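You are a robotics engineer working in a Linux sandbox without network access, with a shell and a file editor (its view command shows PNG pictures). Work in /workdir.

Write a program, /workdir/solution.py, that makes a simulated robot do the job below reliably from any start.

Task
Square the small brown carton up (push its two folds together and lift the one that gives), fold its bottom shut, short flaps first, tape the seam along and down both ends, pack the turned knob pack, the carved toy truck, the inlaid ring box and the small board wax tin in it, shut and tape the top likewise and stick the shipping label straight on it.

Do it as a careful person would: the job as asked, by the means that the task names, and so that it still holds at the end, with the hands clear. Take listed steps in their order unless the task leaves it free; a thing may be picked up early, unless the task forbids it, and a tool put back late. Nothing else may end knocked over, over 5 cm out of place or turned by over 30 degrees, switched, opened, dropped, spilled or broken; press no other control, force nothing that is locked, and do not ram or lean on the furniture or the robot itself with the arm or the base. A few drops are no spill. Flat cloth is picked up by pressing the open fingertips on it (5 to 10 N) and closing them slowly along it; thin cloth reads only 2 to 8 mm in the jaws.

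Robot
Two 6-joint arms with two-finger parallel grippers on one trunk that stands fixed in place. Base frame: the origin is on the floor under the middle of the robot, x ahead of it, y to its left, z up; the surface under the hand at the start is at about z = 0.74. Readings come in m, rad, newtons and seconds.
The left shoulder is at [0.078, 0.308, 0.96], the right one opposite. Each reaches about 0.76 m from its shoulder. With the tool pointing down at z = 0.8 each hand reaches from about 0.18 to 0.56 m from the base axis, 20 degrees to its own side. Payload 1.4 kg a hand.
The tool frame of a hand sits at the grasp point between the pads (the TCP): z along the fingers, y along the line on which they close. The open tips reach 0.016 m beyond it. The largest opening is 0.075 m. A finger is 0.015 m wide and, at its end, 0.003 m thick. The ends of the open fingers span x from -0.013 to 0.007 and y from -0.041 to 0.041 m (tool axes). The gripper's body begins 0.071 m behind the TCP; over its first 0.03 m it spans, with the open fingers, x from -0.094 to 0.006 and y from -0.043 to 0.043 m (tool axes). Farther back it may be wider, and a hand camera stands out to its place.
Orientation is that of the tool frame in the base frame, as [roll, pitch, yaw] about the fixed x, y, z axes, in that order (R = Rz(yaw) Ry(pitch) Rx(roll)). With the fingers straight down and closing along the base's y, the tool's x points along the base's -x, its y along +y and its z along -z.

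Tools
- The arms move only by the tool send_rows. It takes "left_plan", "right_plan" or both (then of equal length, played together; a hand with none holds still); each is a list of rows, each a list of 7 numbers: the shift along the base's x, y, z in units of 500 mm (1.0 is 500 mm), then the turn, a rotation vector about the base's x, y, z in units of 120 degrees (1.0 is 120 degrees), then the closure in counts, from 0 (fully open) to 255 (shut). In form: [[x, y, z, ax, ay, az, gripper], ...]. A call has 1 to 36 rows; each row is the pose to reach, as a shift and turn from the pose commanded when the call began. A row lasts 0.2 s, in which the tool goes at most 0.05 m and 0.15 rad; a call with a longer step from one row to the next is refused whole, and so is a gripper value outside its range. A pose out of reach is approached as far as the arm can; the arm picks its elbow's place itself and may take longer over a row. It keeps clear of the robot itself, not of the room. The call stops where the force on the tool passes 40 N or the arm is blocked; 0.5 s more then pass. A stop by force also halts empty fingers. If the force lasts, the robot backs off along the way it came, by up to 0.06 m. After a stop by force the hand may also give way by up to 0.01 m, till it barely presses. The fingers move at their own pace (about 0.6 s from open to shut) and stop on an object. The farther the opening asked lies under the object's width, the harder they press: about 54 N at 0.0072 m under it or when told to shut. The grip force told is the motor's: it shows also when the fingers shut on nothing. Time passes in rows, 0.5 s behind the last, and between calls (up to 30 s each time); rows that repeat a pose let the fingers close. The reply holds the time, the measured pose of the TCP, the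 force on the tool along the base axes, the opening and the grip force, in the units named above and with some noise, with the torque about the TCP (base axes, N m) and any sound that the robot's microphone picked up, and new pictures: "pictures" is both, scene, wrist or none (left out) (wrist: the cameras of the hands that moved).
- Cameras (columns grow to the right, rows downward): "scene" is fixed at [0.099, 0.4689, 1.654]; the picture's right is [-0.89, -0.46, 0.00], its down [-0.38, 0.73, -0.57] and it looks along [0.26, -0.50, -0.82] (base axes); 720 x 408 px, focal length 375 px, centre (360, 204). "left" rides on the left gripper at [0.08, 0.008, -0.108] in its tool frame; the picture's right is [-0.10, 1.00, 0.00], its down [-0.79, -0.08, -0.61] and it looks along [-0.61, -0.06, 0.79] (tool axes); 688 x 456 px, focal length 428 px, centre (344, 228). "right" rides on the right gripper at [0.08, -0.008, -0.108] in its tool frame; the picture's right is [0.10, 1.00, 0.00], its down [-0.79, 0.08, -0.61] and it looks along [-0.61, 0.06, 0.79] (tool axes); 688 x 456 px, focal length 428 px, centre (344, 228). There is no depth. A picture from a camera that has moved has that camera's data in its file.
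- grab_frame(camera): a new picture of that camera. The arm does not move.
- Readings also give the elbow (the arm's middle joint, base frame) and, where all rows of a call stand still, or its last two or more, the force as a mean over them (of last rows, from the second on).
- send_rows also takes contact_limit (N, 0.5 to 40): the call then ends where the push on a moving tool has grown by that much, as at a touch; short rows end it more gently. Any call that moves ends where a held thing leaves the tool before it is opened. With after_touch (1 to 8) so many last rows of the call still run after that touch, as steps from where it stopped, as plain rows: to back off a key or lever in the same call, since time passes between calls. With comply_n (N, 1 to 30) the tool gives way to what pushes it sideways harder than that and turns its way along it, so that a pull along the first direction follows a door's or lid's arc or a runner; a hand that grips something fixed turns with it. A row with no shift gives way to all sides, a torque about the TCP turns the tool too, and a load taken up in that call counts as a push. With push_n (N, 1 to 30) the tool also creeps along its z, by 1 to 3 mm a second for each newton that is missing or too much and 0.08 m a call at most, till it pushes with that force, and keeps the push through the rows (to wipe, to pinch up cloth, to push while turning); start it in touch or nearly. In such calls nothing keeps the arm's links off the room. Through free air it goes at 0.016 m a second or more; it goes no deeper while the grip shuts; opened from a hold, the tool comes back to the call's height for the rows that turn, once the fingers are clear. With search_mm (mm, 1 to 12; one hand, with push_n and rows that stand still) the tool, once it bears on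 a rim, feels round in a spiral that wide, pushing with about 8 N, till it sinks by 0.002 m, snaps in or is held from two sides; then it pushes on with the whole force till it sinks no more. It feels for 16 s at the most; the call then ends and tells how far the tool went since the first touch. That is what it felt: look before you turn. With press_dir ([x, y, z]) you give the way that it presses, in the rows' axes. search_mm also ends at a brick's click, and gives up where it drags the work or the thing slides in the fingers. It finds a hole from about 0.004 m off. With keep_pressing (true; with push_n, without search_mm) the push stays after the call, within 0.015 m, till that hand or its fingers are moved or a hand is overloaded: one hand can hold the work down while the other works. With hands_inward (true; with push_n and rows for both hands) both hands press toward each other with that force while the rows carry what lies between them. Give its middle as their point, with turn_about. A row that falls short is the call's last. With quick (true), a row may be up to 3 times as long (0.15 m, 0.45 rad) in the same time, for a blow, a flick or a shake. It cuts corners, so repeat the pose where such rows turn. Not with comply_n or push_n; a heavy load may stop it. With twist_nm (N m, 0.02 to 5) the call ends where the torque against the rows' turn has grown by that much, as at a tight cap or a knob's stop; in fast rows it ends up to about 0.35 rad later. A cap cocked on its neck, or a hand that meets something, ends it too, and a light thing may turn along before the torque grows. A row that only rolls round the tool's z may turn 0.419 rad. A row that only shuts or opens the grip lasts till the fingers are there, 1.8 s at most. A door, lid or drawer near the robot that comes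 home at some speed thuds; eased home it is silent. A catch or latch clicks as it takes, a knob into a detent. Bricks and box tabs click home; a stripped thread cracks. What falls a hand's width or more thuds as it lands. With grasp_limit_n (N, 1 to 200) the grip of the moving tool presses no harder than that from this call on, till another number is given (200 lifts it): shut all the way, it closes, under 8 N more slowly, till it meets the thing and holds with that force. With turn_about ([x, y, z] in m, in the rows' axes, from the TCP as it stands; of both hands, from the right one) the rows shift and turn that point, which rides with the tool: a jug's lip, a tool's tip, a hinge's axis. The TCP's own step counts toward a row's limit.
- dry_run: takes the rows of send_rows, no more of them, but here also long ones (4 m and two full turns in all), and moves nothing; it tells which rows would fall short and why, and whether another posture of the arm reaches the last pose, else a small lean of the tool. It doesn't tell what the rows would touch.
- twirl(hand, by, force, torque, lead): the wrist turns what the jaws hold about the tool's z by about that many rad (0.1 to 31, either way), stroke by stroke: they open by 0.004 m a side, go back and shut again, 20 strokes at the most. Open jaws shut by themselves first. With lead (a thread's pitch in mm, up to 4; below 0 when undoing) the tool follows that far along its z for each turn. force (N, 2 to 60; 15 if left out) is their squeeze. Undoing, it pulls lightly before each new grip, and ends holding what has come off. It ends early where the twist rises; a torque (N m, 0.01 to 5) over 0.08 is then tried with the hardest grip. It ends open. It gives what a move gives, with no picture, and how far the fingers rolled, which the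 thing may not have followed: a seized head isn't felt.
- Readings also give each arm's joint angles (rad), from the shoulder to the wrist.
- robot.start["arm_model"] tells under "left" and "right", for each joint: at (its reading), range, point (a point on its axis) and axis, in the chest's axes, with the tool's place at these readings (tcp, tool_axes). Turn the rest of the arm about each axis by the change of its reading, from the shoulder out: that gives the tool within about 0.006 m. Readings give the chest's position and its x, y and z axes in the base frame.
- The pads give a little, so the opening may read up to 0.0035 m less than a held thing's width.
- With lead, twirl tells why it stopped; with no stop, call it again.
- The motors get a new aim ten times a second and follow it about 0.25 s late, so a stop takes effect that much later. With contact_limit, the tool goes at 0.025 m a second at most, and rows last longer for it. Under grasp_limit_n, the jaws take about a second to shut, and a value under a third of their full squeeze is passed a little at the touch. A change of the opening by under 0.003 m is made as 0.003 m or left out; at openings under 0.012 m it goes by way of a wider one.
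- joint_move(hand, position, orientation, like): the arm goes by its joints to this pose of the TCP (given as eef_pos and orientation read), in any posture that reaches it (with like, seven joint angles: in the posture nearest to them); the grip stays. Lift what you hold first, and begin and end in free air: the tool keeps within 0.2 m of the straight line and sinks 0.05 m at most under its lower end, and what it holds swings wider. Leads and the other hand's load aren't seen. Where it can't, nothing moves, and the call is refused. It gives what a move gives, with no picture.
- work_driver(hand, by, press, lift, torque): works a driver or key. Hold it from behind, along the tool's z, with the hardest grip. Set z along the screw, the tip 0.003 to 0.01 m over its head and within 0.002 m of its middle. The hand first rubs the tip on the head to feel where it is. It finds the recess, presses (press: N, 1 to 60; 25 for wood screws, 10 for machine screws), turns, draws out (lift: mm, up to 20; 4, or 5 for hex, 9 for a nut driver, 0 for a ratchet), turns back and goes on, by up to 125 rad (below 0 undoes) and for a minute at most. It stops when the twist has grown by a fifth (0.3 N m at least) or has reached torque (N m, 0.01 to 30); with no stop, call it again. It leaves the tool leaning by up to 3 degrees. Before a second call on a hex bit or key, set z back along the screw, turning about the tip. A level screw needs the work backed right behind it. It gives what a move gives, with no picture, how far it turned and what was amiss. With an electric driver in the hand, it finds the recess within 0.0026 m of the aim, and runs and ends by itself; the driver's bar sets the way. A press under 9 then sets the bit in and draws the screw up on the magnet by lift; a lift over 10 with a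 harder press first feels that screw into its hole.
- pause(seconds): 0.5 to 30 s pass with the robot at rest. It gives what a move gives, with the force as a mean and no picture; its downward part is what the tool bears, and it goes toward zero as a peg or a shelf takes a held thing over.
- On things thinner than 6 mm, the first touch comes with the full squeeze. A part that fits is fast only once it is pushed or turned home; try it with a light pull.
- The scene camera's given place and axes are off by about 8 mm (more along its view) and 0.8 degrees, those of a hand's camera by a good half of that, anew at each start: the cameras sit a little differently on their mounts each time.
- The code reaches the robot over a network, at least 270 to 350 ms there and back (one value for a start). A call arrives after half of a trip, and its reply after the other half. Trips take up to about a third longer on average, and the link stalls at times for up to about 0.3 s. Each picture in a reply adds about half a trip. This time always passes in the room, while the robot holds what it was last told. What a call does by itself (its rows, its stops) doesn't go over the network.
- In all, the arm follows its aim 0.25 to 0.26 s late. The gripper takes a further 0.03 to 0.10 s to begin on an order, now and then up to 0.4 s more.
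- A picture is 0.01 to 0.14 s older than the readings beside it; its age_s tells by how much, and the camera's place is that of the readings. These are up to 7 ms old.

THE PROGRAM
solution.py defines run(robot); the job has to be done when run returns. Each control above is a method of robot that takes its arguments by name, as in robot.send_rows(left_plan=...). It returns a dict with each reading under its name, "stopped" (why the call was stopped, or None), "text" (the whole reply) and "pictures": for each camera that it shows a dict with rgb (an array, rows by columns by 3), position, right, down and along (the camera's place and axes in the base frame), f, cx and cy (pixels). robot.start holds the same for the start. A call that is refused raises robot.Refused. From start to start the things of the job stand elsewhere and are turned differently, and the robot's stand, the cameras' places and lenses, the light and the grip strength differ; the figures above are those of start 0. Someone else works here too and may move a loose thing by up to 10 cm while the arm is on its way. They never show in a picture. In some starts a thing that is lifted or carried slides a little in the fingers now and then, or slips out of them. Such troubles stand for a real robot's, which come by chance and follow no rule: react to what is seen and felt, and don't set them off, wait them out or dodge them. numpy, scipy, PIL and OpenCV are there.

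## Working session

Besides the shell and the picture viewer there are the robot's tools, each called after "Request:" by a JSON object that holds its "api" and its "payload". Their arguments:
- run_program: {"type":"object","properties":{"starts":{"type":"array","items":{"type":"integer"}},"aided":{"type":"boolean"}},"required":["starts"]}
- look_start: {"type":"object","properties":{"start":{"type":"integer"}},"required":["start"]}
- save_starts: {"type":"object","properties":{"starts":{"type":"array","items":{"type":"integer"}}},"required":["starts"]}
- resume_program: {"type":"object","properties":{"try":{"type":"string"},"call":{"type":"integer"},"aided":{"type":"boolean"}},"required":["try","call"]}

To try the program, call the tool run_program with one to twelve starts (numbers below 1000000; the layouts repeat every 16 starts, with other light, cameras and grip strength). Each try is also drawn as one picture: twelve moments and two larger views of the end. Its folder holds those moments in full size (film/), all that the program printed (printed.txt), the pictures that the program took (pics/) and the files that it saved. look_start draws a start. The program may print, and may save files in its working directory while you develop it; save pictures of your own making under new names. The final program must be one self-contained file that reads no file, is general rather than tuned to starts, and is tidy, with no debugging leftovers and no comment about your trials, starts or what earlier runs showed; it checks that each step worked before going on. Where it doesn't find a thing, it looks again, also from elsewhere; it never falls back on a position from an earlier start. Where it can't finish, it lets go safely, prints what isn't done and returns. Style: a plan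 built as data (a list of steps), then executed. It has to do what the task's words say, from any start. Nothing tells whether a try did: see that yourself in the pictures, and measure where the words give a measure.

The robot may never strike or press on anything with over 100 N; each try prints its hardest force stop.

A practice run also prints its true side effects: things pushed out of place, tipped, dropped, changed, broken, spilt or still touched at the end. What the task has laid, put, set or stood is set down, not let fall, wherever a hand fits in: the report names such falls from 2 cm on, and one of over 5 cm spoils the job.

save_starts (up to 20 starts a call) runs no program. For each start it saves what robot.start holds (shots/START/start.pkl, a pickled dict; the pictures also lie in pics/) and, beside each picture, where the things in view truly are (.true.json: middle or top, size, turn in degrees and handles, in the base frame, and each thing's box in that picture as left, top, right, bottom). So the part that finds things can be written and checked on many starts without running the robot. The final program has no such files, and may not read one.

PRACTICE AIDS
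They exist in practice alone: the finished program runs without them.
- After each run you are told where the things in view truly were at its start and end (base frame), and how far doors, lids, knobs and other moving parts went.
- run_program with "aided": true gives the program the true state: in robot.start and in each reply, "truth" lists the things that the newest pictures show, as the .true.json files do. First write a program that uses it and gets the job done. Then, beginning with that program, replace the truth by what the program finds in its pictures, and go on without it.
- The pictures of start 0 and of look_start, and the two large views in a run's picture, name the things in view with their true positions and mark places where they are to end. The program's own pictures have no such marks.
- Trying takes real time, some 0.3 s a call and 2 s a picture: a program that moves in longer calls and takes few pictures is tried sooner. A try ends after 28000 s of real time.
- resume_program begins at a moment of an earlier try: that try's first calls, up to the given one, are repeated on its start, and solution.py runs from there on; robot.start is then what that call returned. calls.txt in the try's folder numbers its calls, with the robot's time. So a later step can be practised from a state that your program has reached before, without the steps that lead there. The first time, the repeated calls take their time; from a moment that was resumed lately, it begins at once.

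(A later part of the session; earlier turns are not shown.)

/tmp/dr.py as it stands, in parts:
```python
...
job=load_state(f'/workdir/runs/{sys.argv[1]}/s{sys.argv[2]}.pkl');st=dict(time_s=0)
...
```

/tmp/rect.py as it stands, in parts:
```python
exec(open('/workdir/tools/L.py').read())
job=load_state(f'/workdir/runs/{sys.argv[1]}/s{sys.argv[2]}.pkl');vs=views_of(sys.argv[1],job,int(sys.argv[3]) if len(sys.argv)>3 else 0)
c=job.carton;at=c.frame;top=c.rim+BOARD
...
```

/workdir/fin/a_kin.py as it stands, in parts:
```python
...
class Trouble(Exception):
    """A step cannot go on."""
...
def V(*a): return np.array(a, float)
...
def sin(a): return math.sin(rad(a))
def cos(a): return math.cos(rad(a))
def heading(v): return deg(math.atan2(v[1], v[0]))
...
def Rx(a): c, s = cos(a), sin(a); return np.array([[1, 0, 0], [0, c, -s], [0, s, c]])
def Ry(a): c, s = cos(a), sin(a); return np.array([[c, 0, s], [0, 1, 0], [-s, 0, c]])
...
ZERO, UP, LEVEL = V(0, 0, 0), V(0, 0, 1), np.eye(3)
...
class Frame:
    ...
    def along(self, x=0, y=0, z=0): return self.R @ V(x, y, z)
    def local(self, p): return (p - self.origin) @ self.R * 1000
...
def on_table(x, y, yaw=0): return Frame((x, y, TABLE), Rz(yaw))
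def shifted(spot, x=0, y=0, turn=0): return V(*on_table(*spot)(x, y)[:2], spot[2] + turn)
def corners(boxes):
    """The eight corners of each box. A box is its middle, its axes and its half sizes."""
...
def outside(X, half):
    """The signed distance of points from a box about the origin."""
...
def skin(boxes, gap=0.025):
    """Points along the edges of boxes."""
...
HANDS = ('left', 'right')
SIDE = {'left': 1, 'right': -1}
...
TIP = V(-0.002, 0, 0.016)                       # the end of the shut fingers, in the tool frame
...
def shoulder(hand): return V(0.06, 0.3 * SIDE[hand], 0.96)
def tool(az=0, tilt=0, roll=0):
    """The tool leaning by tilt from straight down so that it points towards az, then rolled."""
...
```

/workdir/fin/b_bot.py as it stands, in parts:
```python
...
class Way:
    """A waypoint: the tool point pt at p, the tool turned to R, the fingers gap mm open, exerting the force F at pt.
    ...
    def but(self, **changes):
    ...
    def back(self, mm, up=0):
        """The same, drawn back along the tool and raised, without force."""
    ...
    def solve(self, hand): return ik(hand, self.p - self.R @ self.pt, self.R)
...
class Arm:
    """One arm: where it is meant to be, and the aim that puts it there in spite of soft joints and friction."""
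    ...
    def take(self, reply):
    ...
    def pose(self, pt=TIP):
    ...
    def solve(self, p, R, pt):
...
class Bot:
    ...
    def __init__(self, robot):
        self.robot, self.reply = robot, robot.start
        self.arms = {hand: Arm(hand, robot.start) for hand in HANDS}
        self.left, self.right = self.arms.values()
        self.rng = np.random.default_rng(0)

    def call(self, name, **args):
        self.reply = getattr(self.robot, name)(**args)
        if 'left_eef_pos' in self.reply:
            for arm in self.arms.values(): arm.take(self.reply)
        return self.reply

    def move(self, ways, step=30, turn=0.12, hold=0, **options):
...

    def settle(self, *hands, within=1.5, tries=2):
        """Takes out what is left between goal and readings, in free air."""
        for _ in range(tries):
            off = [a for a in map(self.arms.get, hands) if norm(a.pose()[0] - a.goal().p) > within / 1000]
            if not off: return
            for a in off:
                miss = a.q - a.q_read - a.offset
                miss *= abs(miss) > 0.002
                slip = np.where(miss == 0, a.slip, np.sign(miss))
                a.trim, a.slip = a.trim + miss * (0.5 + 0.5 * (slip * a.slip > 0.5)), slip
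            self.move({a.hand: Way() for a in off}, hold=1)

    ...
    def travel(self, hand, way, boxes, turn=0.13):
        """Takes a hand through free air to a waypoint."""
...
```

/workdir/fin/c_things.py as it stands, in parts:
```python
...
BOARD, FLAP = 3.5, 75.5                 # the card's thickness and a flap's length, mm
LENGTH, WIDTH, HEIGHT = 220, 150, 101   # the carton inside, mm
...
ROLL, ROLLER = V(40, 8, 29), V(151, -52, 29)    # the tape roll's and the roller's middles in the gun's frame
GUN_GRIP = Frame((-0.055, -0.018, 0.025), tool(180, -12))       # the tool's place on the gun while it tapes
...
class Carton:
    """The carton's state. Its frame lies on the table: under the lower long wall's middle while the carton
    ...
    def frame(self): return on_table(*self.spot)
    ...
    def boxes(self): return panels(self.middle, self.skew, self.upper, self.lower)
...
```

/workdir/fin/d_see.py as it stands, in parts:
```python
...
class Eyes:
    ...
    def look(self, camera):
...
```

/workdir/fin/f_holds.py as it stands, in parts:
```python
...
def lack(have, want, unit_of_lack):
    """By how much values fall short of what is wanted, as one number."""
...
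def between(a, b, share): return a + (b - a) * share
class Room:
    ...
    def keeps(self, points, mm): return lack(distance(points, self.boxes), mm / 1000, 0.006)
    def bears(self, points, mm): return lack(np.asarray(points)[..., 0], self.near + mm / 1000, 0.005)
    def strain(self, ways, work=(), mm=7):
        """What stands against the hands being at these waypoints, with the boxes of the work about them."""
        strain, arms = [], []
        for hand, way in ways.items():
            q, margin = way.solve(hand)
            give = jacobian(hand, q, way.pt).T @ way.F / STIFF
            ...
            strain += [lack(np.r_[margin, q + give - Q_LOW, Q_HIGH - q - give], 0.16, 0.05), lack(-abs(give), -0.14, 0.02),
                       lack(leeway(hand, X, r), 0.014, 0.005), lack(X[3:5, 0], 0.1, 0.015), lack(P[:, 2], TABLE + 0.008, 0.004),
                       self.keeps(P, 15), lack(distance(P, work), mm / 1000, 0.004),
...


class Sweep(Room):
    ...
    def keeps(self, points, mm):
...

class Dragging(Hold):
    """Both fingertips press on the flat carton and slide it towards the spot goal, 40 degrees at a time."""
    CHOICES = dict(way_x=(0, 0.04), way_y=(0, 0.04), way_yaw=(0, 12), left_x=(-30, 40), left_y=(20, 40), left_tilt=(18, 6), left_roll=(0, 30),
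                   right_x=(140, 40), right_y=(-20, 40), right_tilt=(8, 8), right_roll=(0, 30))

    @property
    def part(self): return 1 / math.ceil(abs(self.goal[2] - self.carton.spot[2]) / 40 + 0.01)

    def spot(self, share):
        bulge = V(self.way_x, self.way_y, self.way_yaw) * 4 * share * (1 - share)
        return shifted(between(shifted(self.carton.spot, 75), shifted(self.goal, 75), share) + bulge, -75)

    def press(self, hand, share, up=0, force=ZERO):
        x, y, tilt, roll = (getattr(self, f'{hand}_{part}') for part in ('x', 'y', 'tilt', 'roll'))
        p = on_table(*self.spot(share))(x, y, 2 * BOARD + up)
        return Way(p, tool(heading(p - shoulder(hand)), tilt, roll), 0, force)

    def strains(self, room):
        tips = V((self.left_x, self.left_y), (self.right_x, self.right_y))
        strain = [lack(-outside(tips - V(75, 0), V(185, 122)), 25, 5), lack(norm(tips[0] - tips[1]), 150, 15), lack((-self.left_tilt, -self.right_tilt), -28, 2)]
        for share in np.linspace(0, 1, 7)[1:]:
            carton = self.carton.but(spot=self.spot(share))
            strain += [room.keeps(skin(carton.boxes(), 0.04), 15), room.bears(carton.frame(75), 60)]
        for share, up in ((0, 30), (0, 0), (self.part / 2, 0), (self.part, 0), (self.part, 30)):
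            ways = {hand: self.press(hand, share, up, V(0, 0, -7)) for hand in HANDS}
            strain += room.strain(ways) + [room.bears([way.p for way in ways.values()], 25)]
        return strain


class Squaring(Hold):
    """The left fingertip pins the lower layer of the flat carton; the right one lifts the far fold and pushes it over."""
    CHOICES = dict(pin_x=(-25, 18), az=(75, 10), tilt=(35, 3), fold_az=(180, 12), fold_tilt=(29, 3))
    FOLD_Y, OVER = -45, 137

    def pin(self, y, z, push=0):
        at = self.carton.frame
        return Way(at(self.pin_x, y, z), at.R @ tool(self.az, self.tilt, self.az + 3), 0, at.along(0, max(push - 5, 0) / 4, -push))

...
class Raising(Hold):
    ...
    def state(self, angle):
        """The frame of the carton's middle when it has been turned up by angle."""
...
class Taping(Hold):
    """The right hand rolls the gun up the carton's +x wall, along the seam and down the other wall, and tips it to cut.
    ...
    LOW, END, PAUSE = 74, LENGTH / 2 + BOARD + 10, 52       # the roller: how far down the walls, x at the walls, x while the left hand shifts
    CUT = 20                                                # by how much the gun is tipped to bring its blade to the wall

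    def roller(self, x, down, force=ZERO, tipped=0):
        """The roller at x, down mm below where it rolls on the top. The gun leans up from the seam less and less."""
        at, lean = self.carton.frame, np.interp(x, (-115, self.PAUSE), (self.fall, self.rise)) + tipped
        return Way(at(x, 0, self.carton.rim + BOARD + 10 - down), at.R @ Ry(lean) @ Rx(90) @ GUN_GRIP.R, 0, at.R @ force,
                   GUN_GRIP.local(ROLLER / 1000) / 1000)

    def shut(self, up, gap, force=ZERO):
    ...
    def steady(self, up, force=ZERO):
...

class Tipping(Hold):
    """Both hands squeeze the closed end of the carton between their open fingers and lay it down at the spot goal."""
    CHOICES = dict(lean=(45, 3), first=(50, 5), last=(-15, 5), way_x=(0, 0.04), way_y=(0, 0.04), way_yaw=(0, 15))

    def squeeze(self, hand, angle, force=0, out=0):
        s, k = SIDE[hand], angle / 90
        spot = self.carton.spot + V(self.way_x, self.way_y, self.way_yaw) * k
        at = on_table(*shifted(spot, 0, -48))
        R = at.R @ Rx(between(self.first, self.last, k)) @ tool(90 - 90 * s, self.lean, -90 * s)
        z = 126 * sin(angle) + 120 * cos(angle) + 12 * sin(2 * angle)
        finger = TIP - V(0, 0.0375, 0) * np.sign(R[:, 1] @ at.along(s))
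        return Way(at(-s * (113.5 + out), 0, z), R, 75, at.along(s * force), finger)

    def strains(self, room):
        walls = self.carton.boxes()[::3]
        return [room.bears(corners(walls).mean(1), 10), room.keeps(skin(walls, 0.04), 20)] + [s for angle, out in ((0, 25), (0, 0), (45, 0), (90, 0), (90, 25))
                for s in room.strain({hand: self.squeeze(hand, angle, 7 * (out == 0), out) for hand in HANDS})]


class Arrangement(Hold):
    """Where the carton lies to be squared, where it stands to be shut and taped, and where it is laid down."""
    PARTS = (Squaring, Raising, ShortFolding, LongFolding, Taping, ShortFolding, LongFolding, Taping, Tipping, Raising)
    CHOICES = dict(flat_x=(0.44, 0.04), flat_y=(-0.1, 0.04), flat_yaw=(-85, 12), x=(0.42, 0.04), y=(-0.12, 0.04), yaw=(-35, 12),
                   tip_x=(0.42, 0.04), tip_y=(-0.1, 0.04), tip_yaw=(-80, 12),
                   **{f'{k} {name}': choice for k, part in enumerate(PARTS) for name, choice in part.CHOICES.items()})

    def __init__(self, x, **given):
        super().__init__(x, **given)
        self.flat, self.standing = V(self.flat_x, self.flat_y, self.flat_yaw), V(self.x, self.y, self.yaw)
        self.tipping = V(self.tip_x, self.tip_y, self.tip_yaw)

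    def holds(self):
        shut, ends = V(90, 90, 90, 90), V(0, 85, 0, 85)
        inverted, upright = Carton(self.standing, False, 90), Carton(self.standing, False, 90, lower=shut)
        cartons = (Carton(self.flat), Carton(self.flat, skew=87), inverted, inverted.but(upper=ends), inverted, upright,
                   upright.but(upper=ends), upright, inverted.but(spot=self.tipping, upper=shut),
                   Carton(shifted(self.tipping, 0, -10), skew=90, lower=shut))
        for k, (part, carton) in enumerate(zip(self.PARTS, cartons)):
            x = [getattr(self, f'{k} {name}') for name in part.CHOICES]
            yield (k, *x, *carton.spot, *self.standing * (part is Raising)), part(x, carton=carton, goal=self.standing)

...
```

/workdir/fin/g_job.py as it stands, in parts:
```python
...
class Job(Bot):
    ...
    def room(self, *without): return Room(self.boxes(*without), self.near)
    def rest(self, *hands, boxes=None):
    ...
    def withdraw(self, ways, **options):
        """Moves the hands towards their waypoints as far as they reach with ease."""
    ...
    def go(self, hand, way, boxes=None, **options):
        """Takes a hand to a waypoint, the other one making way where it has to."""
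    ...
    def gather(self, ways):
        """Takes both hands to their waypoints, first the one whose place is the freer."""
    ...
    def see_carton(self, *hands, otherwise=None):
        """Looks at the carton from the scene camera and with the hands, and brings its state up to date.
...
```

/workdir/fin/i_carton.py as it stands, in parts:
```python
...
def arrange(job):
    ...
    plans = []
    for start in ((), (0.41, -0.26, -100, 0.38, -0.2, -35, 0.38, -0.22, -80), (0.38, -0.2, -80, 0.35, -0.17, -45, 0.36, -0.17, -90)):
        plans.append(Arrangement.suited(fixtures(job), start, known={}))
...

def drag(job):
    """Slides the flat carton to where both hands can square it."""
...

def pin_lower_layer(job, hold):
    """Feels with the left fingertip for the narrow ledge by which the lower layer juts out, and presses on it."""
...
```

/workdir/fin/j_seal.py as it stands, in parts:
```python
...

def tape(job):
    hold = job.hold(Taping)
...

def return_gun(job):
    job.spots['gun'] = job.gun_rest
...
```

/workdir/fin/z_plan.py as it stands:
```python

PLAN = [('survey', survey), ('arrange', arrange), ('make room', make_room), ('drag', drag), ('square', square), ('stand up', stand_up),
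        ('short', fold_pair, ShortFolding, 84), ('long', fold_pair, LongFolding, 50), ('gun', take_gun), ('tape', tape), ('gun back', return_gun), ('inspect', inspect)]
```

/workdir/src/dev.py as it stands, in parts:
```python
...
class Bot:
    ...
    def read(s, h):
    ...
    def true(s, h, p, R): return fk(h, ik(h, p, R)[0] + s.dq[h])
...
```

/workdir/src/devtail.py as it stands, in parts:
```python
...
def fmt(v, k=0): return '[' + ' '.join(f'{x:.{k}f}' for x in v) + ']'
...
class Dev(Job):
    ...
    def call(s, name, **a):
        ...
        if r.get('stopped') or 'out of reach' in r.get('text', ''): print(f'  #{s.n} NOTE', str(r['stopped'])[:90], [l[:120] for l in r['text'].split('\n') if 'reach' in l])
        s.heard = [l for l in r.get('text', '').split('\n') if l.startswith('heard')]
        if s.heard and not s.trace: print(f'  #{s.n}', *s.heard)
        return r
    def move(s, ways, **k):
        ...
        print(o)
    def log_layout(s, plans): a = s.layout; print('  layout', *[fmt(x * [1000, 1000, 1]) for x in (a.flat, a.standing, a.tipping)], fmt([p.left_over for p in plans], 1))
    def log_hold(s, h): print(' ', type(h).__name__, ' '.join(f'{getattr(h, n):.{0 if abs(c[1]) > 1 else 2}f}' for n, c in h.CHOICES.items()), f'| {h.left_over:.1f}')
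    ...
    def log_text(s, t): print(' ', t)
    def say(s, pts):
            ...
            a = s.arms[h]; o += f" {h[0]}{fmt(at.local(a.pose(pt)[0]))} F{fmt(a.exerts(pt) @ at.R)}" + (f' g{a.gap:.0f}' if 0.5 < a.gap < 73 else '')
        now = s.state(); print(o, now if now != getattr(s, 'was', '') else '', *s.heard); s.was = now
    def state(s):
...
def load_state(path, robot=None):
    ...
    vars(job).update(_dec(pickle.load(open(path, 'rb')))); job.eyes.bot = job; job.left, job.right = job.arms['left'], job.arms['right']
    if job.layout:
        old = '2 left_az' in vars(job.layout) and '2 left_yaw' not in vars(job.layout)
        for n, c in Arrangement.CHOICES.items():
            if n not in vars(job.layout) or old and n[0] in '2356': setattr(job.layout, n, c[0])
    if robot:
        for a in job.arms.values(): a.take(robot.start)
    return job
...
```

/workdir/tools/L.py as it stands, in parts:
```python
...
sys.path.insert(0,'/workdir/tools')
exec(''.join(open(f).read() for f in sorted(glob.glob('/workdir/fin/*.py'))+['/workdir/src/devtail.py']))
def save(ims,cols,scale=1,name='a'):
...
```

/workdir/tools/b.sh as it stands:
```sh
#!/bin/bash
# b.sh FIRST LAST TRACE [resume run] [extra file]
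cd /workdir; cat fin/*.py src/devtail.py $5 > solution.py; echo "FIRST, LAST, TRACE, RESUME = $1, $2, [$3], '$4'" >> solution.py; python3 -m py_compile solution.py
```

```bash
cd /workdir; grep -l -i "truck\|knob" src/*.py tools/*.py /tmp/*.py; ls tools; ls -t /tmp/*.py | head -40 | tr '\n' ' '; python3 - <<'E'
import json
T=json.load(open('/workdir/shots/0/pics/000_scene.true.json'))
for t in (T if isinstance(T,list) else T.get('things',T)): 
    if 'flap' not in t['name'] and 'wall' not in t['name']: print({k:v for k,v in t.items() if k!='box'})
E
```

```text
/tmp/f1.py
/tmp/sol.py
/tmp/t1.py
/tmp/v3.py
L.py
b.sh
ba.py
body.py
cal1.py
cal2.py
common.py
crop.py
dr.py
dry.py
dry2.py
fr.py
heard.py
lay.py
lays.py
mk.sh
pnp.py
sheet.py
top.py
truth.py
x.sh
/tmp/t3.py /tmp/rect.py /tmp/t2.py /tmp/q.py /tmp/x1.py /tmp/t10.py /tmp/dr.py /tmp/t9.py /tmp/t8.py /tmp/t7.py /tmp/t6.py /tmp/t5.py /tmp/v2.py /tmp/t4.py /tmp/v.py /tmp/t1.py /tmp/h5.py /tmp/h4.py /tmp/h3.py /tmp/h2.py /tmp/h1.py /tmp/f1.py /tmp/f2.py /tmp/v4.py /tmp/v3.py /tmp/v1.py /tmp/c6.py /tmp/c5.py /tmp/c4.py /tmp/c3.py /tmp/c2.py /tmp/c1.py /tmp/sol.py /tmp/a.py /tmp/g4.py /tmp/g3.py /tmp/g2.py /tmp/g1.py /tmp/f4.py /tmp/f3.py {'name': 'small brown carton', 'centre': [0.506, -0.221, 0.742], 'size': [0.22, 0.101, 0.004], 'yaw': -89.0, 'tilt': 0, 'foot_top_z': [0.74, 0.743]}
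{'name': 'turned knob pack', 'centre': [0.447, 0.208, 0.758], 'size': [0.08, 0.048, 0.036], 'yaw': -175.0, 'tilt': 0, 'foot_top_z': [0.74, 0.776]}
{'name': 'small brown carton inside', 'top': [0.461, -0.222, 0.818], 'size': [0.208, 0.138], 'yaw': -89.0}
{'name': 'carved toy truck', 'centre': [0.492, 0.017, 0.759], 'size': [0.092, 0.044, 0.038], 'yaw': 97.0, 'tilt': 0, 'foot_top_z': [0.74, 0.778]}
{'name': 'inlaid ring box', 'centre': [0.363, -0.055, 0.759], 'size': [0.052, 0.052, 0.038], 'yaw': -13.0, 'tilt': 0, 'foot_top_z': [0.74, 0.778]}
{'name': 'small board wax tin', 'centre': [0.323, 0.085, 0.755], 'size': [0.056, 0.056, 0.03], 'yaw': -37.0, 'tilt': 0, 'foot_top_z': [0.74, 0.77]}
{'name': 'shipping label', 'centre': [0.594, 0.043, 0.815], 'size': [0.076, 0.114, 0.0], 'yaw': -102.0, 'tilt': 0, 'foot_top_z': [0.814, 0.816]}
{'name': 'label feeder', 'centre': [0.619, 0.038, 0.777], 'size': [0.12, 0.118, 0.075], 'yaw': -102.0, 'tilt': 0, 'foot_top_z': [0.74, 0.815]}
```

```bash
cd /workdir; cp -r fin bak/fin_1000; python3 - <<'E'
s=open('fin/f_holds.py').read()
s=s.replace("lack(X[3:5, 0], 0.1, 0.015)","lack(X[3:5, 0], 0.07, 0.015)")
# Dragging / Turning
a=s.index("class Dragging(Hold):");b=s.index("class Squaring(Hold):")
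s=s[:a]+'''class Dragging(Hold):
    """Both fingertips press on the flat carton and slide it towards the spot goal, 40 degrees at a time."""
    CHOICES = dict(way_x=(0, 0.04), way_y=(0, 0.04), way_yaw=(0, 12), left_x=(-30, 40), left_y=(20, 40), left_tilt=(18, 6), left_roll=(0, 30),
                   right_x=(140, 40), right_y=(-20, 40), right_tilt=(8, 8), right_roll=(0, 30))
    FACE, HALF, PRESS = V(75, 0, 2 * BOARD), V(160, 97), 7      # the middle of what is pressed on, its usable half sizes, N

    @property
    def part(self): return 1 / math.ceil(abs(self.goal[2] - self.carton.spot[2]) / 40 + 0.01)

    def spot(self, share):
        bulge = V(self.way_x, self.way_y, self.way_yaw) * 4 * share * (1 - share)
        return shifted(between(shifted(self.carton.spot, self.FACE[0]), shifted(self.goal, self.FACE[0]), share) + bulge, -self.FACE[0])

    def press(self, hand, share, up=0, effort=0, pull=ZERO):
        x, y, tilt, roll = (getattr(self, f'{hand}_{part}') for part in ('x', 'y', 'tilt', 'roll'))
        p = on_table(*self.spot(share))(x, y, self.FACE[2] + up)
        return Way(p, tool(heading(p - shoulder(hand)), tilt, roll), 0, pull - UP * effort * self.PRESS)

    def strains(self, room):
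        tips = V((self.left_x, self.left_y), (self.right_x, self.right_y))
        strain = [lack(-outside(tips - self.FACE[:2], self.HALF), 0, 5), lack(norm(tips[0] - tips[1]), 150, 15), lack((-self.left_tilt, -self.right_tilt), -28, 2)]
        for share in np.linspace(0, 1, 7)[1:]:
            carton = self.carton.but(spot=self.spot(share))
            strain += [room.keeps(skin(carton.boxes(), 0.04), 15), room.bears(carton.frame(*self.FACE), 60)]
        for share, up in ((0, 30), (0, 0), (self.part / 2, 0), (self.part, 0), (self.part, 30)):
            ways = {hand: self.press(hand, share, up, 1) for hand in HANDS}
            strain += room.strain(ways) + [room.bears([way.p for way in ways.values()], 25)]
        return strain


class Turning(Dragging):
    """The same on the shut end of the carton while it stands on its open one."""
    CHOICES = {**Dragging.CHOICES, 'way_x': (0, 0.01), 'way_y': (0, 0.01), 'left_x': (-75, 20), 'left_y': (0, 20), 'right_x': (75, 20), 'right_y': (0, 20)}
    FACE, HALF, PRESS = V(0, 0, HEIGHT + FLAP + BOARD), V(90, 45), 4


'''+s[b:]
# Taping offsets
s=s.replace('''    CUT = 20                                                # by how much the gun is tipped to bring its blade to the wall
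''','''    CUT = 20                                                # by how much the gun is tipped to bring its blade to the wall
    ROLLER_AT, off = GUN_GRIP.local(ROLLER / 1000) / 1000, ZERO     # off: by how much the roller has been felt to stand off, mm
''')
s=s.replace('''        return Way(at(x, 0, self.carton.rim + BOARD + 10 - down), at.R @ Ry(lean) @ Rx(90) @ GUN_GRIP.R, 0, at.R @ force,
                   GUN_GRIP.local(ROLLER / 1000) / 1000)
''','''        p = at(*self.off + V(x, 0, self.carton.rim + BOARD + 10 - down))
        return Way(p, at.R @ Ry(lean) @ Rx(90) @ GUN_GRIP.R, 0, at.R @ force, self.ROLLER_AT)

    def miss(self, arm):
        """How far an arm's roller stands from its goal, along the carton's axes."""
        return (arm.pose(self.ROLLER_AT)[0] - arm.goal(self.ROLLER_AT).p) @ self.carton.frame.R * 1000
''')
a=s.index("class Tipping(Hold):")
s=s[:a]+'''class Tipping(Hold):
    """Both hands squeeze the shut end of the carton, each with one open finger, and lay it down at the spot goal."""
    CHOICES = dict(lean=(45, 3), first=(50, 5), last=(-15, 5))

    def squeeze(self, hand, angle, force=0, out=0):
        s = SIDE[hand]
        at = on_table(*between(shifted(self.carton.spot, 0, -48), shifted(self.goal, 0, -6), angle / 90))
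        R = at.R @ Rx(between(self.first, self.last, angle / 90)) @ tool(90 - 90 * s, self.lean, -90 * s)
        z = 126 * sin(angle) + 120 * cos(angle) + 12 * sin(2 * angle)
        finger = TIP - V(0, 0.0375, 0) * np.sign(R[:, 1] @ at.along(s))
        return Way(at(-s * (LENGTH / 2 + BOARD + out), 0, z), R, 75, at.along(s * force), finger)

    def strains(self, room):
        walls = self.carton.boxes()[::3]
        strain = [room.bears(corners(walls).mean(1), 10), room.keeps(skin(walls, 0.04), 20)]
        for angle, out in ((0, 25), (0, 0), (45, 0), (90, 0), (90, 25)):
            strain += room.strain({hand: self.squeeze(hand, angle, 7 * (out == 0), out) for hand in HANDS})
        return strain


class Arrangement(Hold):
    """Where the carton lies to be squared, where it stands to be shut and taped, and where it is tipped and laid down."""
    PARTS = (Squaring, Raising, ShortFolding, LongFolding, Taping, ShortFolding, LongFolding, Taping, Tipping, Raising)
    CHOICES = dict(flat_x=(0.44, 0.04), flat_y=(-0.1, 0.04), flat_yaw=(-85, 12), x=(0.42, 0.04), y=(-0.12, 0.04), yaw=(-35, 12),
                   tip_x=(0, 0.025), tip_y=(0, 0.025), tip_yaw=(-40, 12), laid_x=(0, 25), laid_y=(-20, 25), laid_yaw=(-5, 10),
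                   **{f'{k} {name}': choice for k, part in enumerate(PARTS) for name, choice in part.CHOICES.items()})

    def __init__(self, x, **given):
        super().__init__(x, **given)
        self.flat, self.standing = V(self.flat_x, self.flat_y, self.flat_yaw), V(self.x, self.y, self.yaw)
        self.tipping = self.standing + V(self.tip_x, self.tip_y, self.tip_yaw)
        self.laid = shifted(self.tipping, self.laid_x, self.laid_y, self.laid_yaw)

    def holds(self):
        shut, ends = V(90, 90, 90, 90), V(0, 85, 0, 85)
        inverted, upright = Carton(self.standing, False, 90), Carton(self.standing, False, 90, lower=shut)
        cartons = (Carton(self.flat), Carton(self.flat, skew=87), inverted, inverted.but(upper=ends), inverted, upright,
                   upright.but(upper=ends), upright, inverted.but(spot=self.tipping, upper=shut), Carton(self.laid, skew=90, lower=shut))
        for k, (part, carton) in enumerate(zip(self.PARTS, cartons)):
            x = [getattr(self, f'{k} {name}') for name in part.CHOICES]
            goal = {Raising: self.standing, Tipping: self.laid}.get(part, carton.spot)
            yield (k, *x, *carton.spot, *goal), part(x, carton=carton, goal=goal)

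    def strains(self, room):
        for key, hold in self.holds():
            if key not in self.known: self.known[key] = hold.strains(room)
        return [s for key, _ in self.holds() for s in self.known[key]]
'''
open('fin/f_holds.py','w').write(s)

s=open('fin/b_bot.py').read()
s=s.replace('''        self.rng = np.random.default_rng(0)
''','''        self.rng, self.heard = np.random.default_rng(0), ''
''')
s=s.replace('''            for arm in self.arms.values(): arm.take(self.reply)
''','''            for arm in self.arms.values(): arm.take(self.reply)
        self.heard += ''.join(line for line in self.reply.get('text', '').splitlines() if line.startswith('heard'))
''')
s=s.replace('''    def settle(self,''','''    def play(self, ways, **options):
        """Like move, where the work cannot go on after a stop."""
        if not self.move(ways, **options) and self.reply['stopped']: raise Trouble(self.reply['stopped'].split(';')[0])

    def settle(self,''')
open('fin/b_bot.py','w').write(s)

s=open('fin/i_carton.py').read()
s=s.replace("for start in ((), (0.41, -0.26, -100, 0.38, -0.2, -35, 0.38, -0.22, -80), (0.38, -0.2, -80, 0.35, -0.17, -45, 0.36, -0.17, -90)):","for start in ((), (0.41, -0.26, -100, 0.38, -0.2, -35), (0.38, -0.2, -80, 0.35, -0.17, -45)):")
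a=s.index("def drag(job):");b=s.index("def pin_lower_layer")
s=s[:a]+'''def slide(job, kind, goal, will_do):
    """Slides the carton under both fingertips until it is at goal, or near it where will_do says that it will do."""
    for _ in range(8):
        off = job.carton.spot - goal
        if (norm(off[:2]) < 0.01 and abs(off[2]) < 3) or (norm(off[:2]) < 0.03 and abs(off[2]) < 10 and will_do(job)): return
        hold = job.hold(kind, goal=goal)
        job.gather({hand: hold.press(hand, 0, 30) for hand in HANDS})
        job.play({hand: [hold.press(hand, 0, 8), hold.press(hand, 0, 0, 1)] for hand in HANDS}, step=5, hold=2)
        shares, ways = np.linspace(0, hold.part, 9), {hand: [] for hand in HANDS}
        for hand, (last, share) in itertools.product(HANDS, zip(shares, shares[1:])):
            step = hold.press(hand, share).p - hold.press(hand, last).p
            ways[hand].append(hold.press(hand, share, 0, 1, 0.4 * hold.PRESS * step / (norm(step) + 0.0002)))
        job.play(ways, step=8, hold=2)
        for _ in range(3):
            misses = {hand: (hold.press(hand, hold.part).p - arm.pose()[0]) * V(1, 1, 0) for hand, arm in job.arms.items()}
            job.log_text(str([fmt(m[:2] * 1000) for m in misses.values()]))
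            if max(map(norm, misses.values())) < 0.005: break
            ways = {hand: [hold.press(hand, hold.part, 0, 0, ways[hand][-1].F + 20 * hold.PRESS * miss)] for hand, miss in misses.items()}
            job.play(ways, hold=2)
        job.play({hand: hold.press(hand, hold.part, 0, 0.7).but(p=arm.pose()[0]) for hand, arm in job.arms.items()})
        job.withdraw({hand: hold.press(hand, hold.part, 40) for hand in HANDS})
        job.carton = job.carton.but(spot=hold.spot(hold.part))
        job.see_carton()
    raise Trouble('the carton does not slide into place')


def drag(job): slide(job, Dragging, job.layout.flat, fit_to_square)


'''+s[b:]
s+='''

def lay_down(job):
    """Lays the carton that stands on its open end on its side."""
    slide(job, Turning, job.layout.tipping, lambda job: job.hold(Tipping, goal=job.layout.laid).left_over < 1.5)
    hold, standing = job.hold(Tipping, goal=job.layout.laid), job.carton
    def both(*step): return {hand: hold.squeeze(hand, *step) for hand in HANDS}

    job.gather(both(0, 0, 30))
    job.play(both(0, 0, 12), step=10)
    job.play(both(0, 2), step=6, hold=1)
    job.play(both(0, 7), hold=2)
    job.play({hand: [hold.squeeze(hand, angle, 7) for angle in range(15, 91, 15)] for hand in HANDS}, step=12, turn=0.08, hold=1)
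    job.play({hand: [hold.squeeze(hand, 90), hold.squeeze(hand, 90, 0, 20)] for hand in HANDS}, step=10, hold=1)
    job.withdraw({hand: hold.squeeze(hand, 90, 0, 25).back(20, 40) for hand in HANDS})
    job.carton = Carton(hold.goal, skew=90, lower=standing.upper)
    job.see_carton(otherwise=standing)
    if not job.carton.lying: raise Trouble('the carton does not tip over')
'''
open('fin/i_carton.py','w').write(s)

s=open('fin/j_seal.py').read()
a=s.index("def tape(job):");b=s.index("def return_gun")
s=s[:a]+'''def up_and_over(job, hold):
    """Rolls the gun up the near wall, and on till it is felt to have gone over the edge."""
    end, push = hold.END, V(-5.5, 0, 0)
    job.play({'right': [hold.roller(end, hold.LOW), hold.roller(end, hold.LOW, push)],
              'left': [hold.shut(0, 40, V(0, 0, -16)), hold.shut(0, 40, V(3, 0, -16))]}, step=8, hold=3)
    job.play({'right': hold.roller(end, 34, push)}, step=6)
    wall = hold.miss(job.right)[0]
    if abs(wall + hold.GIVE) > 16: raise Trouble('the roller does not meet the wall where it should')
    hold.off = V(wall + hold.GIVE, 0, 0)
    for down in range(26, -20, -5):
        job.play({'right': hold.roller(end, down, 0.8 * push)}, step=5)
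        if hold.miss(job.right)[0] < -hold.GIVE - 5: break
    else:
        raise Trouble('the roller does not get over the edge')
    job.play({'right': [hold.roller(end - 16, 0, V(-2, 0, -1)), hold.roller(end - 20, 0, V(-0.5, 0, -6))],
              'left': hold.shut(0, 40, V(0, 0, -16))}, step=4, hold=1)


def over_and_down(job, hold):
    """Lets the roller over the far edge, rolls it down that wall and tips the gun till its blade cuts the tape."""
    end, push = -hold.END, V(5.5, 0, 0)
    hold.off = hold.off + UP * (hold.miss(job.right)[2] + hold.GIVE - 2)
    job.play({'right': [hold.roller(end + 8, 1, -3 * UP), hold.roller(end - 10, 8), hold.roller(end - 10, 31)]}, step=6)
    job.play({'right': hold.roller(end, 31, push), 'left': hold.steady(0, V(-3, 0, -16))}, hold=3)
    if hold.miss(job.right)[0] > 25: raise Trouble('the roller does not meet the wall where it should')
    job.play({'right': hold.roller(end, hold.LOW, push)}, step=5)
    job.play({'right': hold.roller(end, hold.LOW, push, hold.CUT)}, turn=0.04, hold=1)
    job.play({'right': [hold.roller(end, hold.LOW, ZERO, hold.CUT), hold.roller(end - 22, hold.LOW, ZERO, hold.CUT)],
              'left': hold.steady(0, V(0, 0, -16))}, step=8)


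def tape(job):
    hold, press = job.hold(Taping), -6 * UP
    job.go('left', hold.shut(62, 75)); job.settle('left')
    job.travel('right', hold.roller(hold.END + 25, hold.LOW), job.boxes(), turn=0.08); job.settle('right')
    job.play({'left': [hold.shut(30, 75, -3 * UP), hold.shut(10, 60, -8 * UP), hold.shut(0, 40, -14 * UP)]}, step=10, hold=3)
    up_and_over(job, hold)
    job.play({'right': hold.roller(hold.PAUSE, 0, press)}, step=7)
    job.carton = job.carton.but(upper=[90] * 4)
    job.withdraw({'left': hold.shut(25, 40)})
    job.play({'left': [hold.steady(30), hold.steady(3), hold.steady(0, -16 * UP)]}, step=10, hold=1)
    job.play({'right': [hold.roller(x, 0, press) for x in (0, -55, -103)]}, step=8)
    over_and_down(job, hold)
    job.withdraw({'left': hold.steady(50)})
    job.rest('left')


'''+s[b:]
open('fin/j_seal.py','w').write(s)
s=open('fin/f_holds.py').read()
s=s.replace("    CUT = 20                                                # by how much the gun is tipped to bring its blade to the wall\n","    CUT, GIVE = 20, 7       # the tipping that brings the blade to the wall; how far gun and fingers give under the roller's push, mm\n")
open('fin/f_holds.py','w').write(s)
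open('fin/z_plan.py','w').write('''
PLAN = [('survey', survey), ('arrange', arrange), ('make room', make_room), ('drag', drag), ('square', square), ('stand up', stand_up),
        ('short', fold_pair, ShortFolding, 84), ('long', fold_pair, LongFolding, 50), ('gun', take_gun), ('tape', tape), ('gun back', return_gun),
        ('lay down', lay_down), ('stand up', stand_up)]
''')
s=open('src/devtail.py').read()
a=s.index("    if job.layout:\n");b=s.index("    if robot:\n")
s=s[:a]+'''    job.heard = ''
    if job.layout and not hasattr(job.layout, 'laid'):
        L = job.layout; L.tip_x, L.tip_y, L.tip_yaw = L.tipping - L.standing
        job.layout = Arrangement([getattr(L, n, c[0]) for n, c in Arrangement.CHOICES.items()], known={})
'''+s[b:]
s=s.replace("for x in (a.flat, a.standing, a.tipping)]","for x in (a.flat, a.standing, a.tipping, a.laid)]")
s=s.replace("s.heard = [l for","s.sounds = [l for").replace("if s.heard and not s.trace: print(f'  #{s.n}', *s.heard)","if s.sounds and not s.trace: print(f'  #{s.n}', *s.sounds)").replace("else '', *s.heard)","else '', *s.sounds)")
open('src/devtail.py','w').write(s)
E
cat > /tmp/x1.py <<'E'
job.log_layout([])
Taping.miss=lambda s,a,n=[0]:(n.__setitem__(0,n[0]+1),V(-7 if n[0]<4 else -14,0,-5))[1]
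T0=Arm.take;Arm.take=lambda s,r:(T0(s,r),setattr(s,"gap",2.6))[0]
E
python3 tools/dr.py 079_start0 9 12 /tmp/x1.py
```

```text
  layout [425 -93 -74] [431 -76 -39] [433 -79 -81] [413 -83 -86] []
  Taping 83 40.10 -63 28 -27 52 -44 29 -45 | 0.2
9 tape 60Traceback (most recent call last):
  File "/workdir/tools/dr.py", line 9, in <module>
    if int(sys.argv[2])<=k<=int(sys.argv[3]): step(job,*args);print(k,what,round(job.reply['time_s']))
                                              ~~~~^^^^^^^^^^^
  File "<string>", line 1713, in return_gun
  File "<string>", line 1411, in put
  File "<string>", line 1236, in go
  File "<string>", line 398, in travel
  File "<string>", line 392, in route
Trouble: the right hand finds no free way
```

```bash
cd /workdir; python3 - <<'E'
s=open('fin/j_seal.py').read()
s=s.replace("""    job.rest('left')


def return_gun""","""    job.rest('left')
    job.withdraw({'right': hold.roller(-hold.END - 22, -45, ZERO, hold.CUT)})


def return_gun""")
open('fin/j_seal.py','w').write(s)
E
python3 tools/dr.py 079_start0 9 12 /tmp/x1.py;  tools/b.sh 9 12 "9,11" 079_start0
```

```text
  layout [425 -93 -74] [431 -76 -39] [433 -79 -81] [413 -83 -86] []
  Taping 83 40.10 -63 28 -27 52 -44 29 -45 | 0.2
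9 tape 63
10 gun back 80
  Turning 0.00 0.00 3 -77 -1 18 5 72 -7 14 4 | 0.1
  ['[-4 -13]', '[14 11]']
  ['[-2 -6]', '[6 5]']
  ['[-1 -3]', '[3 3]']
  Turning 0.00 0.00 0 -80 -2 19 2 83 -3 12 6 | 0.0
  ['[-4 -9]', '[16 6]']
  ['[-2 -4]', '[7 3]']
  ['[-1 -2]', '[3 1]']
  Tipping 45 50 -10 | 0.1
11 lay down 136
  Raising 2 47 23 84 0.30 0.00 0.00 | 0.3
12 stand up 159
```

Request:
{"api": "resume_program", "payload": {"try": "079_start0", "call": 325, "aided": true}}

```text
start 0: the program ran to its end; ended at 1158 s after 194 calls; force stops 0; side effects: none; picture: runs/085_start0/film.png
truly, at the start (base frame, m): small brown carton middle [0.506, -0.221, 0.742], turned -89.0 degrees; turned knob pack middle [0.447, 0.208, 0.758], turned -175.0 degrees; small brown carton inside top [0.461, -0.222, 0.818], turned -89.0 degrees; carved toy truck middle [0.492, 0.017, 0.759], turned 97.0 degrees; inlaid ring box middle [0.363, -0.055, 0.759], turned -13.0 degrees; small board wax tin middle [0.323, 0.085, 0.755], turned -37.0 degrees; shipping label middle [0.594, 0.043, 0.815], turned -102.0 degrees; small brown carton left bottom flap middle [0.42, -0.188, 0.748], turned to 0.0 degrees (shut 90.0, open 0.0); small brown carton front bottom flap middle [0.417, -0.223, 0.742], turned to 0.0 degrees (shut 90.0, open 0.0); small brown carton left wall middle [0.505, -0.186, 0.748], turned to 2.0 degrees (shut 90.0, open 0.0); small brown carton back bottom flap middle [0.42, -0.373, 0.751], turned to 0.0 degrees (shut 90.0, open 0.0); small brown carton back wall middle [0.509, -0.371, 0.751], turned to 178.0 degrees (shut 90.0, open 0.0); small brown carton left top flap middle [0.59, -0.184, 0.748], turned to 0.0 degrees (shut 90.0, open 0.0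); small brown carton front top flap middle [0.595, -0.219, 0.742], turned to 0.0 degrees (shut 90.0, open 0.0); small brown carton back top flap middle [0.598, -0.369, 0.751], turned to 0.0 degrees (shut 90.0, open 0.0); label feeder middle [0.619, 0.038, 0.777], turned -102.0 degrees
truly, at the end (base frame, m): small brown carton middle [0.467, -0.029, 0.792], turned -37.0 degrees; turned knob pack middle [0.447, 0.208, 0.758], turned -175.0 degrees; small brown carton inside top [0.421, -0.09, 0.748], turned -37.0 degrees; carved toy truck middle [0.557, 0.187, 0.759], turned 96.0 degrees; inlaid ring box middle [0.336, 0.179, 0.759], turned -13.0 degrees; small board wax tin middle [0.323, 0.085, 0.755], turned -37.0 degrees; shipping label middle [0.594, 0.043, 0.815], turned -102.0 degrees; small brown carton back top flap middle [0.375, -0.151, 0.881], turned to 0.8 degrees (shut 90.0, open 0.0); small brown carton left top flap middle [0.331, -0.023, 0.877], turned to 0.0 degrees (shut 90.0, open 0.0); small brown carton front top flap middle [0.468, -0.027, 0.881], turned to -3.6 degrees (shut 90.0, open 0.0); small brown carton right top flap middle [0.511, -0.157, 0.877], turned to -0.0 degrees (shut 90.0, open 0.0); small brown carton back wall middle [0.375, -0.152, 0.792], turned to 90.1 degrees (shut 90.0, open 0.0); small brown carton left wall middle [0.331, -0.023, 0.792], turned to 89.9 degrees (shut 90.0, open 0.0); small brown carton left bottom flap middle [0.362, -0.046, 0.746], turned to 89.9 degrees (shut 90.0, open 0.0); small brown carton back bottom flap middle [0.398, -0.121, 0.742], turned to 90.1 degrees (shut 90.0, open 0.0); small brown carton right wall middle [0.511, -0.157, 0.792], turned to 89.9 degrees (shut 90.0, open 0.0)
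truly, parts that move: small brown carton left bottom flap turns from 90 (shut) to 0 (open) degrees: 0 at the start, 0 to 90.6 on the way, 89.9 at the end; small brown carton front bottom flap turns from 90 (shut) to 0 (open) degrees: 0 at the start, 0 to 90.4 on the way, 90.3 at the end; small brown carton left wall turns from 90 (shut) to 0 (open) degrees: 2 at the start, 2 to 89.9 on the way, 89.9 at the end; small brown carton back bottom flap turns from 90 (shut) to 0 (open) degrees: 0 at the start, 0 to 90.4 on the way, 90.1 at the end; small brown carton back wall turns from 90 (shut) to 0 (open) degrees: 178 at the start, 90.1 to 178 on the way, 90.1 at the end; small brown carton left top flap turns from 90 (shut) to 0 (open) degrees: 0 at the start, 0 to 0 on the way, 0 at the end; small brown carton front top flap turns from 90 (shut) to 0 (open) degrees: 0 at the start, -18.6 to 4.1 on the way, -3.6 at the end; small brown carton back top flap turns from 90 (shut) to 0 (open) degrees: 0 at the start, -0.2 to 1.5 on the way, 0.8 at the end
 -83 -69] 0.91 n5 sk90 [90 90 90 90] err[-1 8 0]1
  Turning 0.00 0.00 0 -81 -3 19 5 83 2 8 6 | 0.0
#449 r[83 3 210] F[-0 0 -1] 
#450 l[-86 -5 179] F[1 0 -4] r[81 -0 181] F[0 0 -5] 
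#451 l[-87 8 179] F[1 3 -5] r[80 -1 181] F[-1 -2 -4] bb=90 fb=90 ft=2 lb=90 lW=90 rb=90 c[351 -112 866]-71/90
  ['[12 -0]', '[-7 -2]']
#452 l[-86 14 179] F[1 3 -4] r[80 -3 181] F[-1 -3 -4] bb=90 fb=90 ft=2 lb=90 lW=90 rb=90 c[351 -111 866]-72/90
  ['[6 -2]', '[-6 -1]']
#453 l[-85 20 179] F[1 3 -4] r[80 -6 181] F[-1 -3 -4] bb=90 fb=90 ft=2 lb=90 lW=90 rb=90 c[349 -111 866]-72/90
  ['[0 -3]', '[-3 -0]']
#454 l[-85 18 180] F[0 0 -3] r[81 -3 181] F[-0 -1 -2] 
#455 l[-82 18 220] F[0 0 -0] r[79 -10 221] F[-0 0 -0] 
  see #464 [429 -83 -71] 0.85 n5 sk90 [90 90 90 90] err[-0 8 0]1
  Turning 0.00 0.00 0 -82 -1 19 -1 82 1 8 6 | 0.0
#467 l[-80 -1 210] F[0 0 0] r[80 4 210] F[0 0 -1] 
#468 r[82 2 205] F[-0 -0 1] 
#469 l[-83 -3 179] F[1 0 -5] r[82 -1 181] F[-0 0 -4] bb=90 fb=90 ft=2 lb=90 lW=90 rb=90 c[350 -111 866]-72/90
#470 l[-86 8 179] F[0 3 -4] r[80 -1 181] F[-1 -2 -4] bb=90 fb=90 ft=2 lb=90 lW=90 rb=90 c[351 -110 866]-72/90
  ['[10 1]', '[-8 -1]']
#471 l[-86 11 179] F[1 3 -5] r[79 -2 181] F[-1 -3 -4] bb=90 fb=90 ft=2 lb=90 lW=90 rb=90 c[352 -109 866]-73/90
  ['[8 -1]', '[-6 -1]']
#472 l[-86 12 179] F[1 4 -5] r[79 -3 181] F[-1 -4 -3] 
  ['[6 -1]', '[-6 -1]']
#473 l[-85 27 180] F[1 2 -4] r[77 -19 181] F[-1 -2 -4] bb=90 fb=90 ft=2 lb=90 lW=90 rb=90 c[348 -99 866]-81/90
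#474 l[-84 25 180] F[-0 -0 -2] r[78 -18 181] F[-0 -0 -3] 
#475 l[-84 18 218] F[-0 -0 1] r[79 -11 220] F[-0 -0 0] 
  see #484 [429 -82 -80] 0.92 n5 sk90 [90 90 90 90] err[-2 6 0]1
  Tipping 45 50 -10 | 0.1
#487 l[-126 -48 120] F[0 0 0] r[124 -50 121] F[0 0 0] bb=90 fb=90 lb=90 lW=90 rb=90 c[348 -99 866]-81/90
#488 l[-113 -50 121] F[4 2 -2] r[110 -51 122] F[-2 1 -1] bb=90 fb=90 lb=90 lW=90 rb=90 c[350 -97 867]-81/90
#489 l[-111 -50 122] F[9 2 -2] r[109 -51 121] F[-6 0 -0] bb=90 fb=90 lb=90 lW=90 rb=90 c[350 -97 866]-81/90
#490 l[-116 -16 129] F[8 0 0] r[104 -35 134] F[-6 1 0] bb=90 fb=90 lb=90 lW=90 rb=90 c[404 -84 895]-85/180
#491 l[-137 -9 121] F[0 0 1] r[129 -38 127] F[0 0 0] bb=90 fb=90 lb=90 lW=90 rb=90 c[404 -85 895]-85/180
#492 l[-154 -3 177] F[-0 0 1] r[138 -36 153] F[0 0 0] 
  see #501 [409 -80 -85] 0.91 n5 sk90 [4 -1 -1 2] err[-5 5 0]0
11 lay down #501 t0 cpu29 lW=90 c[404 -85 895]-85/180
  Raising 1 47 23 84 0.30 0.00 0.00 | 0.2
  see #519 [424 -84 -36] 0.89 n5 sk90 [3 1 -2 3] err[-2 7 2]1
12 stand up #519 t0 cpu2
```

```bash
cd /workdir; head -32 runs/085_start0/printed.txt | cut -c1-130; ls runs/085_start0/pics/*.png | head -12 | tr '\n' ' '; sed -i 's/int(sys.argv\[3\]) if len(sys.argv)>3 else 0)/*map(int,sys.argv[3:]))/' /tmp/rect.py; python3 /tmp/rect.py 085_start0 11 0 430
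```

```text
  Taping 83 40.10 -63 28 -27 52 -44 29 -45 | 0.2
#327 l[-63 -0 240] F[-0 0 0] bb=48 bt=2 fb=48 lb=87 lW=90 rb=90 c[371 -134 866]-39/90
#328 l[-63 1 240] F[-1 0 1] 
#331 r[159 19 326] F[0 1 0] g22 
#332 r[156 21 324] F[0 1 1] g22 
#333 l[-67 2 178] F[0 0 -14] g39 bb=90 bt=2 fb=90 lb=90 lW=90 rb=90 c[370 -134 866]-39/90
#334 r[117 -1 117] F[-5 0 -1] g22 l[-67 2 177] F[3 0 -16] g39 
#335 r[117 -1 153] F[-5 -0 0] g22  heard: rip
#336 r[118 -1 161] F[-4 -0 0] g22  heard: rip
#337 r[118 -2 166] F[-4 -0 1] g22 
#338 r[117 -1 171] F[-4 -0 1] g22 
#339 r[110 3 182] F[-3 0 -1] g22  heard: rip
#340 r[75 -3 186] F[1 0 -7] g22 l[-68 1 177] F[0 0 -16] g39 bb=90 bt=2 fb=90 lb=90 lW=90 rb=91 c[370 -134 866]-39/90 heard: rip
#341 r[56 -2 186] F[-0 0 -6] g22 bb=90 bt=2 fb=90 lb=91 lW=90 rb=91 c[370 -134 866]-39/90 heard: rip
#342 l[-63 2 201] F[-1 0 1] g40 bb=90 bt=2 fb=90 lb=90 lW=90 rb=91 c[370 -134 866]-39/90
#343 l[-33 52 176] F[0 -0 -15] bb=90 fb=90 lb=90 lW=90 rb=91 c[370 -134 866]-39/90
#344 r[-97 -8 184] F[-0 1 -6] g22 bb=90 fb=90 lb=90 lW=90 rb=91 c[370 -135 866]-39/90 heard: rip, rip, rip
#345 r[-138 0 160] F[1 1 -0] g22 
#346 r[-115 -6 164] F[6 2 -2] g22 l[-35 52 176] F[-3 -0 -16] bb=90 fb=90 lb=90 lW=90 rb=90 c[371 -135 866]-39/90 heard: rip
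#347 r[-116 -2 123] F[5 0 -1] g22  heard: rip
#348 r[-121 2 124] F[6 2 -3] g22  heard: snap
#349 r[-146 -4 114] F[0 1 -0] g22 l[-33 52 177] F[0 -0 -16] 
#350 l[-28 52 220] F[-0 0 1] bb=90 fb=90 lb=90 lW=90 rb=90 c[371 -134 866]-38/90
#352 r[-149 -0 235] F[1 1 -1] g22 
9 tape #352 t769 cpu2 bb=90 fb=90 lb=90 lW=90 rb=90 c[371 -134 866]-38/90
  see #368 [423 -69 -37] 0.83 n5 sk90 [90 90 90 90] err[3 6 0]1
10 gun back #368 t0 cpu2 
  Turning 0.00 0.00 3 -78 -1 18 5 72 -7 15 3 | 0.1
#371 r[73 -5 209] F[0 0 -0] 
#372 r[73 -5 209] F[-0 0 -0] 
#373 l[-81 -1 179] F[1 -0 -5] r[71 -9 182] F[0 1 -5] 
#374 l[-73 14 179] F[2 3 -4] r[76 -17 182] F[-1 -4 -3] bb=90 fb=90 lb=90 lW=90 rb=90 c[372 -134 866]-42/90
runs/085_start0/pics/415_left.png runs/085_start0/pics/417_left.png runs/085_start0/pics/419_right.png runs/085_start0/pics/421_right.png runs/085_start0/pics/422_scene.png runs/085_start0/pics/435_left.png runs/085_start0/pics/437_left.png runs/085_start0/pics/439_right.png runs/085_start0/pics/441_right.png runs/085_start0/pics/442_scene.png runs/085_start0/pics/454_left.png runs/085_start0/pics/456_left.png 
```

View /workdir/pics/a.png

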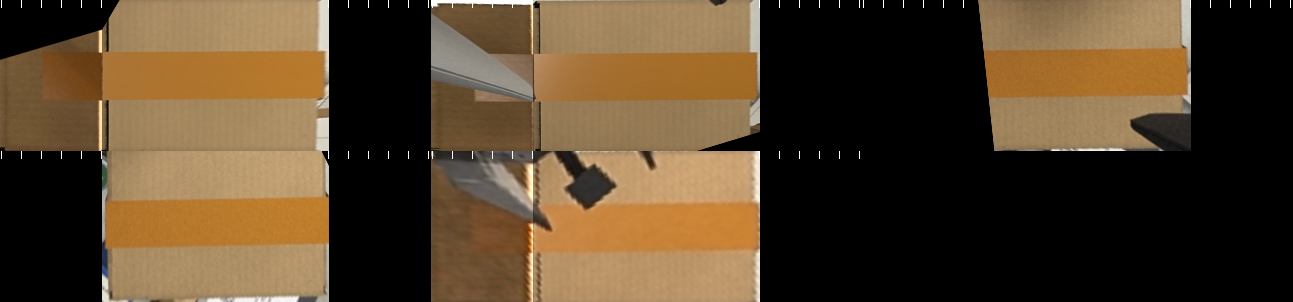

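```bash
cd /workdir; python3 - <<'E'
s=open('fin/f_holds.py').read()
s=s.replace("FACE, HALF, PRESS = V(75, 0, 2 * BOARD), V(160, 97), 7      # the middle of what is pressed on, its usable half sizes, N","FACE, HALF = V(75, 0, 2 * BOARD), V(160, 97)        # the middle of what is pressed on, and its usable half sizes\n    PRESS, PULL = 7, 2.8                                # N")
s=s.replace("FACE, HALF, PRESS = V(0, 0, HEIGHT + FLAP + BOARD), V(90, 45), 4","FACE, HALF, PRESS, PULL = V(0, 0, HEIGHT + FLAP + BOARD), V(90, 45), 4.5, 3.4")
open('fin/f_holds.py','w').write(s)
s=open('fin/i_carton.py').read()
s=s.replace("0.4 * hold.PRESS * step","hold.PULL * step").replace("20 * hold.PRESS * miss","130 * miss")
open('fin/i_carton.py','w').write(s)
E
cat > src/x1.py <<'E'
def probe(job):
    at=job.carton.frame;a=job.right
    def where(): return at.local(V(*job.T['carton inside']['top']))
    def way(x,y,z,gap,tilt=0): return Way(at(x,y,z),at.R@tool(AZ,tilt),gap,pt=ZERO)
    AZ=max((0,180),key=lambda az:Way(at(0,0,60),at.R@tool(az),pt=ZERO).solve('right')[1]);print('az',AZ)
    job.rest('left');job.go('right',way(0,0,215,56));job.eyes.look('scene');job.eyes.look('right')
    g=where();print('gauge',fmt(g))
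    for gap,z,axis in ((56,40,1),(30,40,1),(56,150,1),(56,125,1),(30,40,0)):
        out=[]
        for s in (1,-1):
            c=where()-g;job.move({'right':way(c[0],c[1],z,gap)},step=15,hold=1);c=where()-g
            d=np.eye(3)[axis]*s
            for k in range(3,70,3):
                p=c+d*k;job.move({'right':way(p[0],p[1],z,gap)})
                if (where()-g-c)@d>3.5: break
            out.append((at.local(a.pose(ZERO)[0])-where()+g)[axis])
        print(gap,z,axis,fmt(out),'half',fmt([(75,110)[1-axis]-(out[0]-out[1])/2]),job.state())
        job.eyes.look('right')
    c=where()-g;job.move({'right':[way(c[0],c[1],z,gap),way(c[0],c[1],215,gap)]})
PLAN.append(('probe',probe))
E
tools/b.sh 13 13 "" 085_start0 src/x1.py
```

```text
(no output)
```

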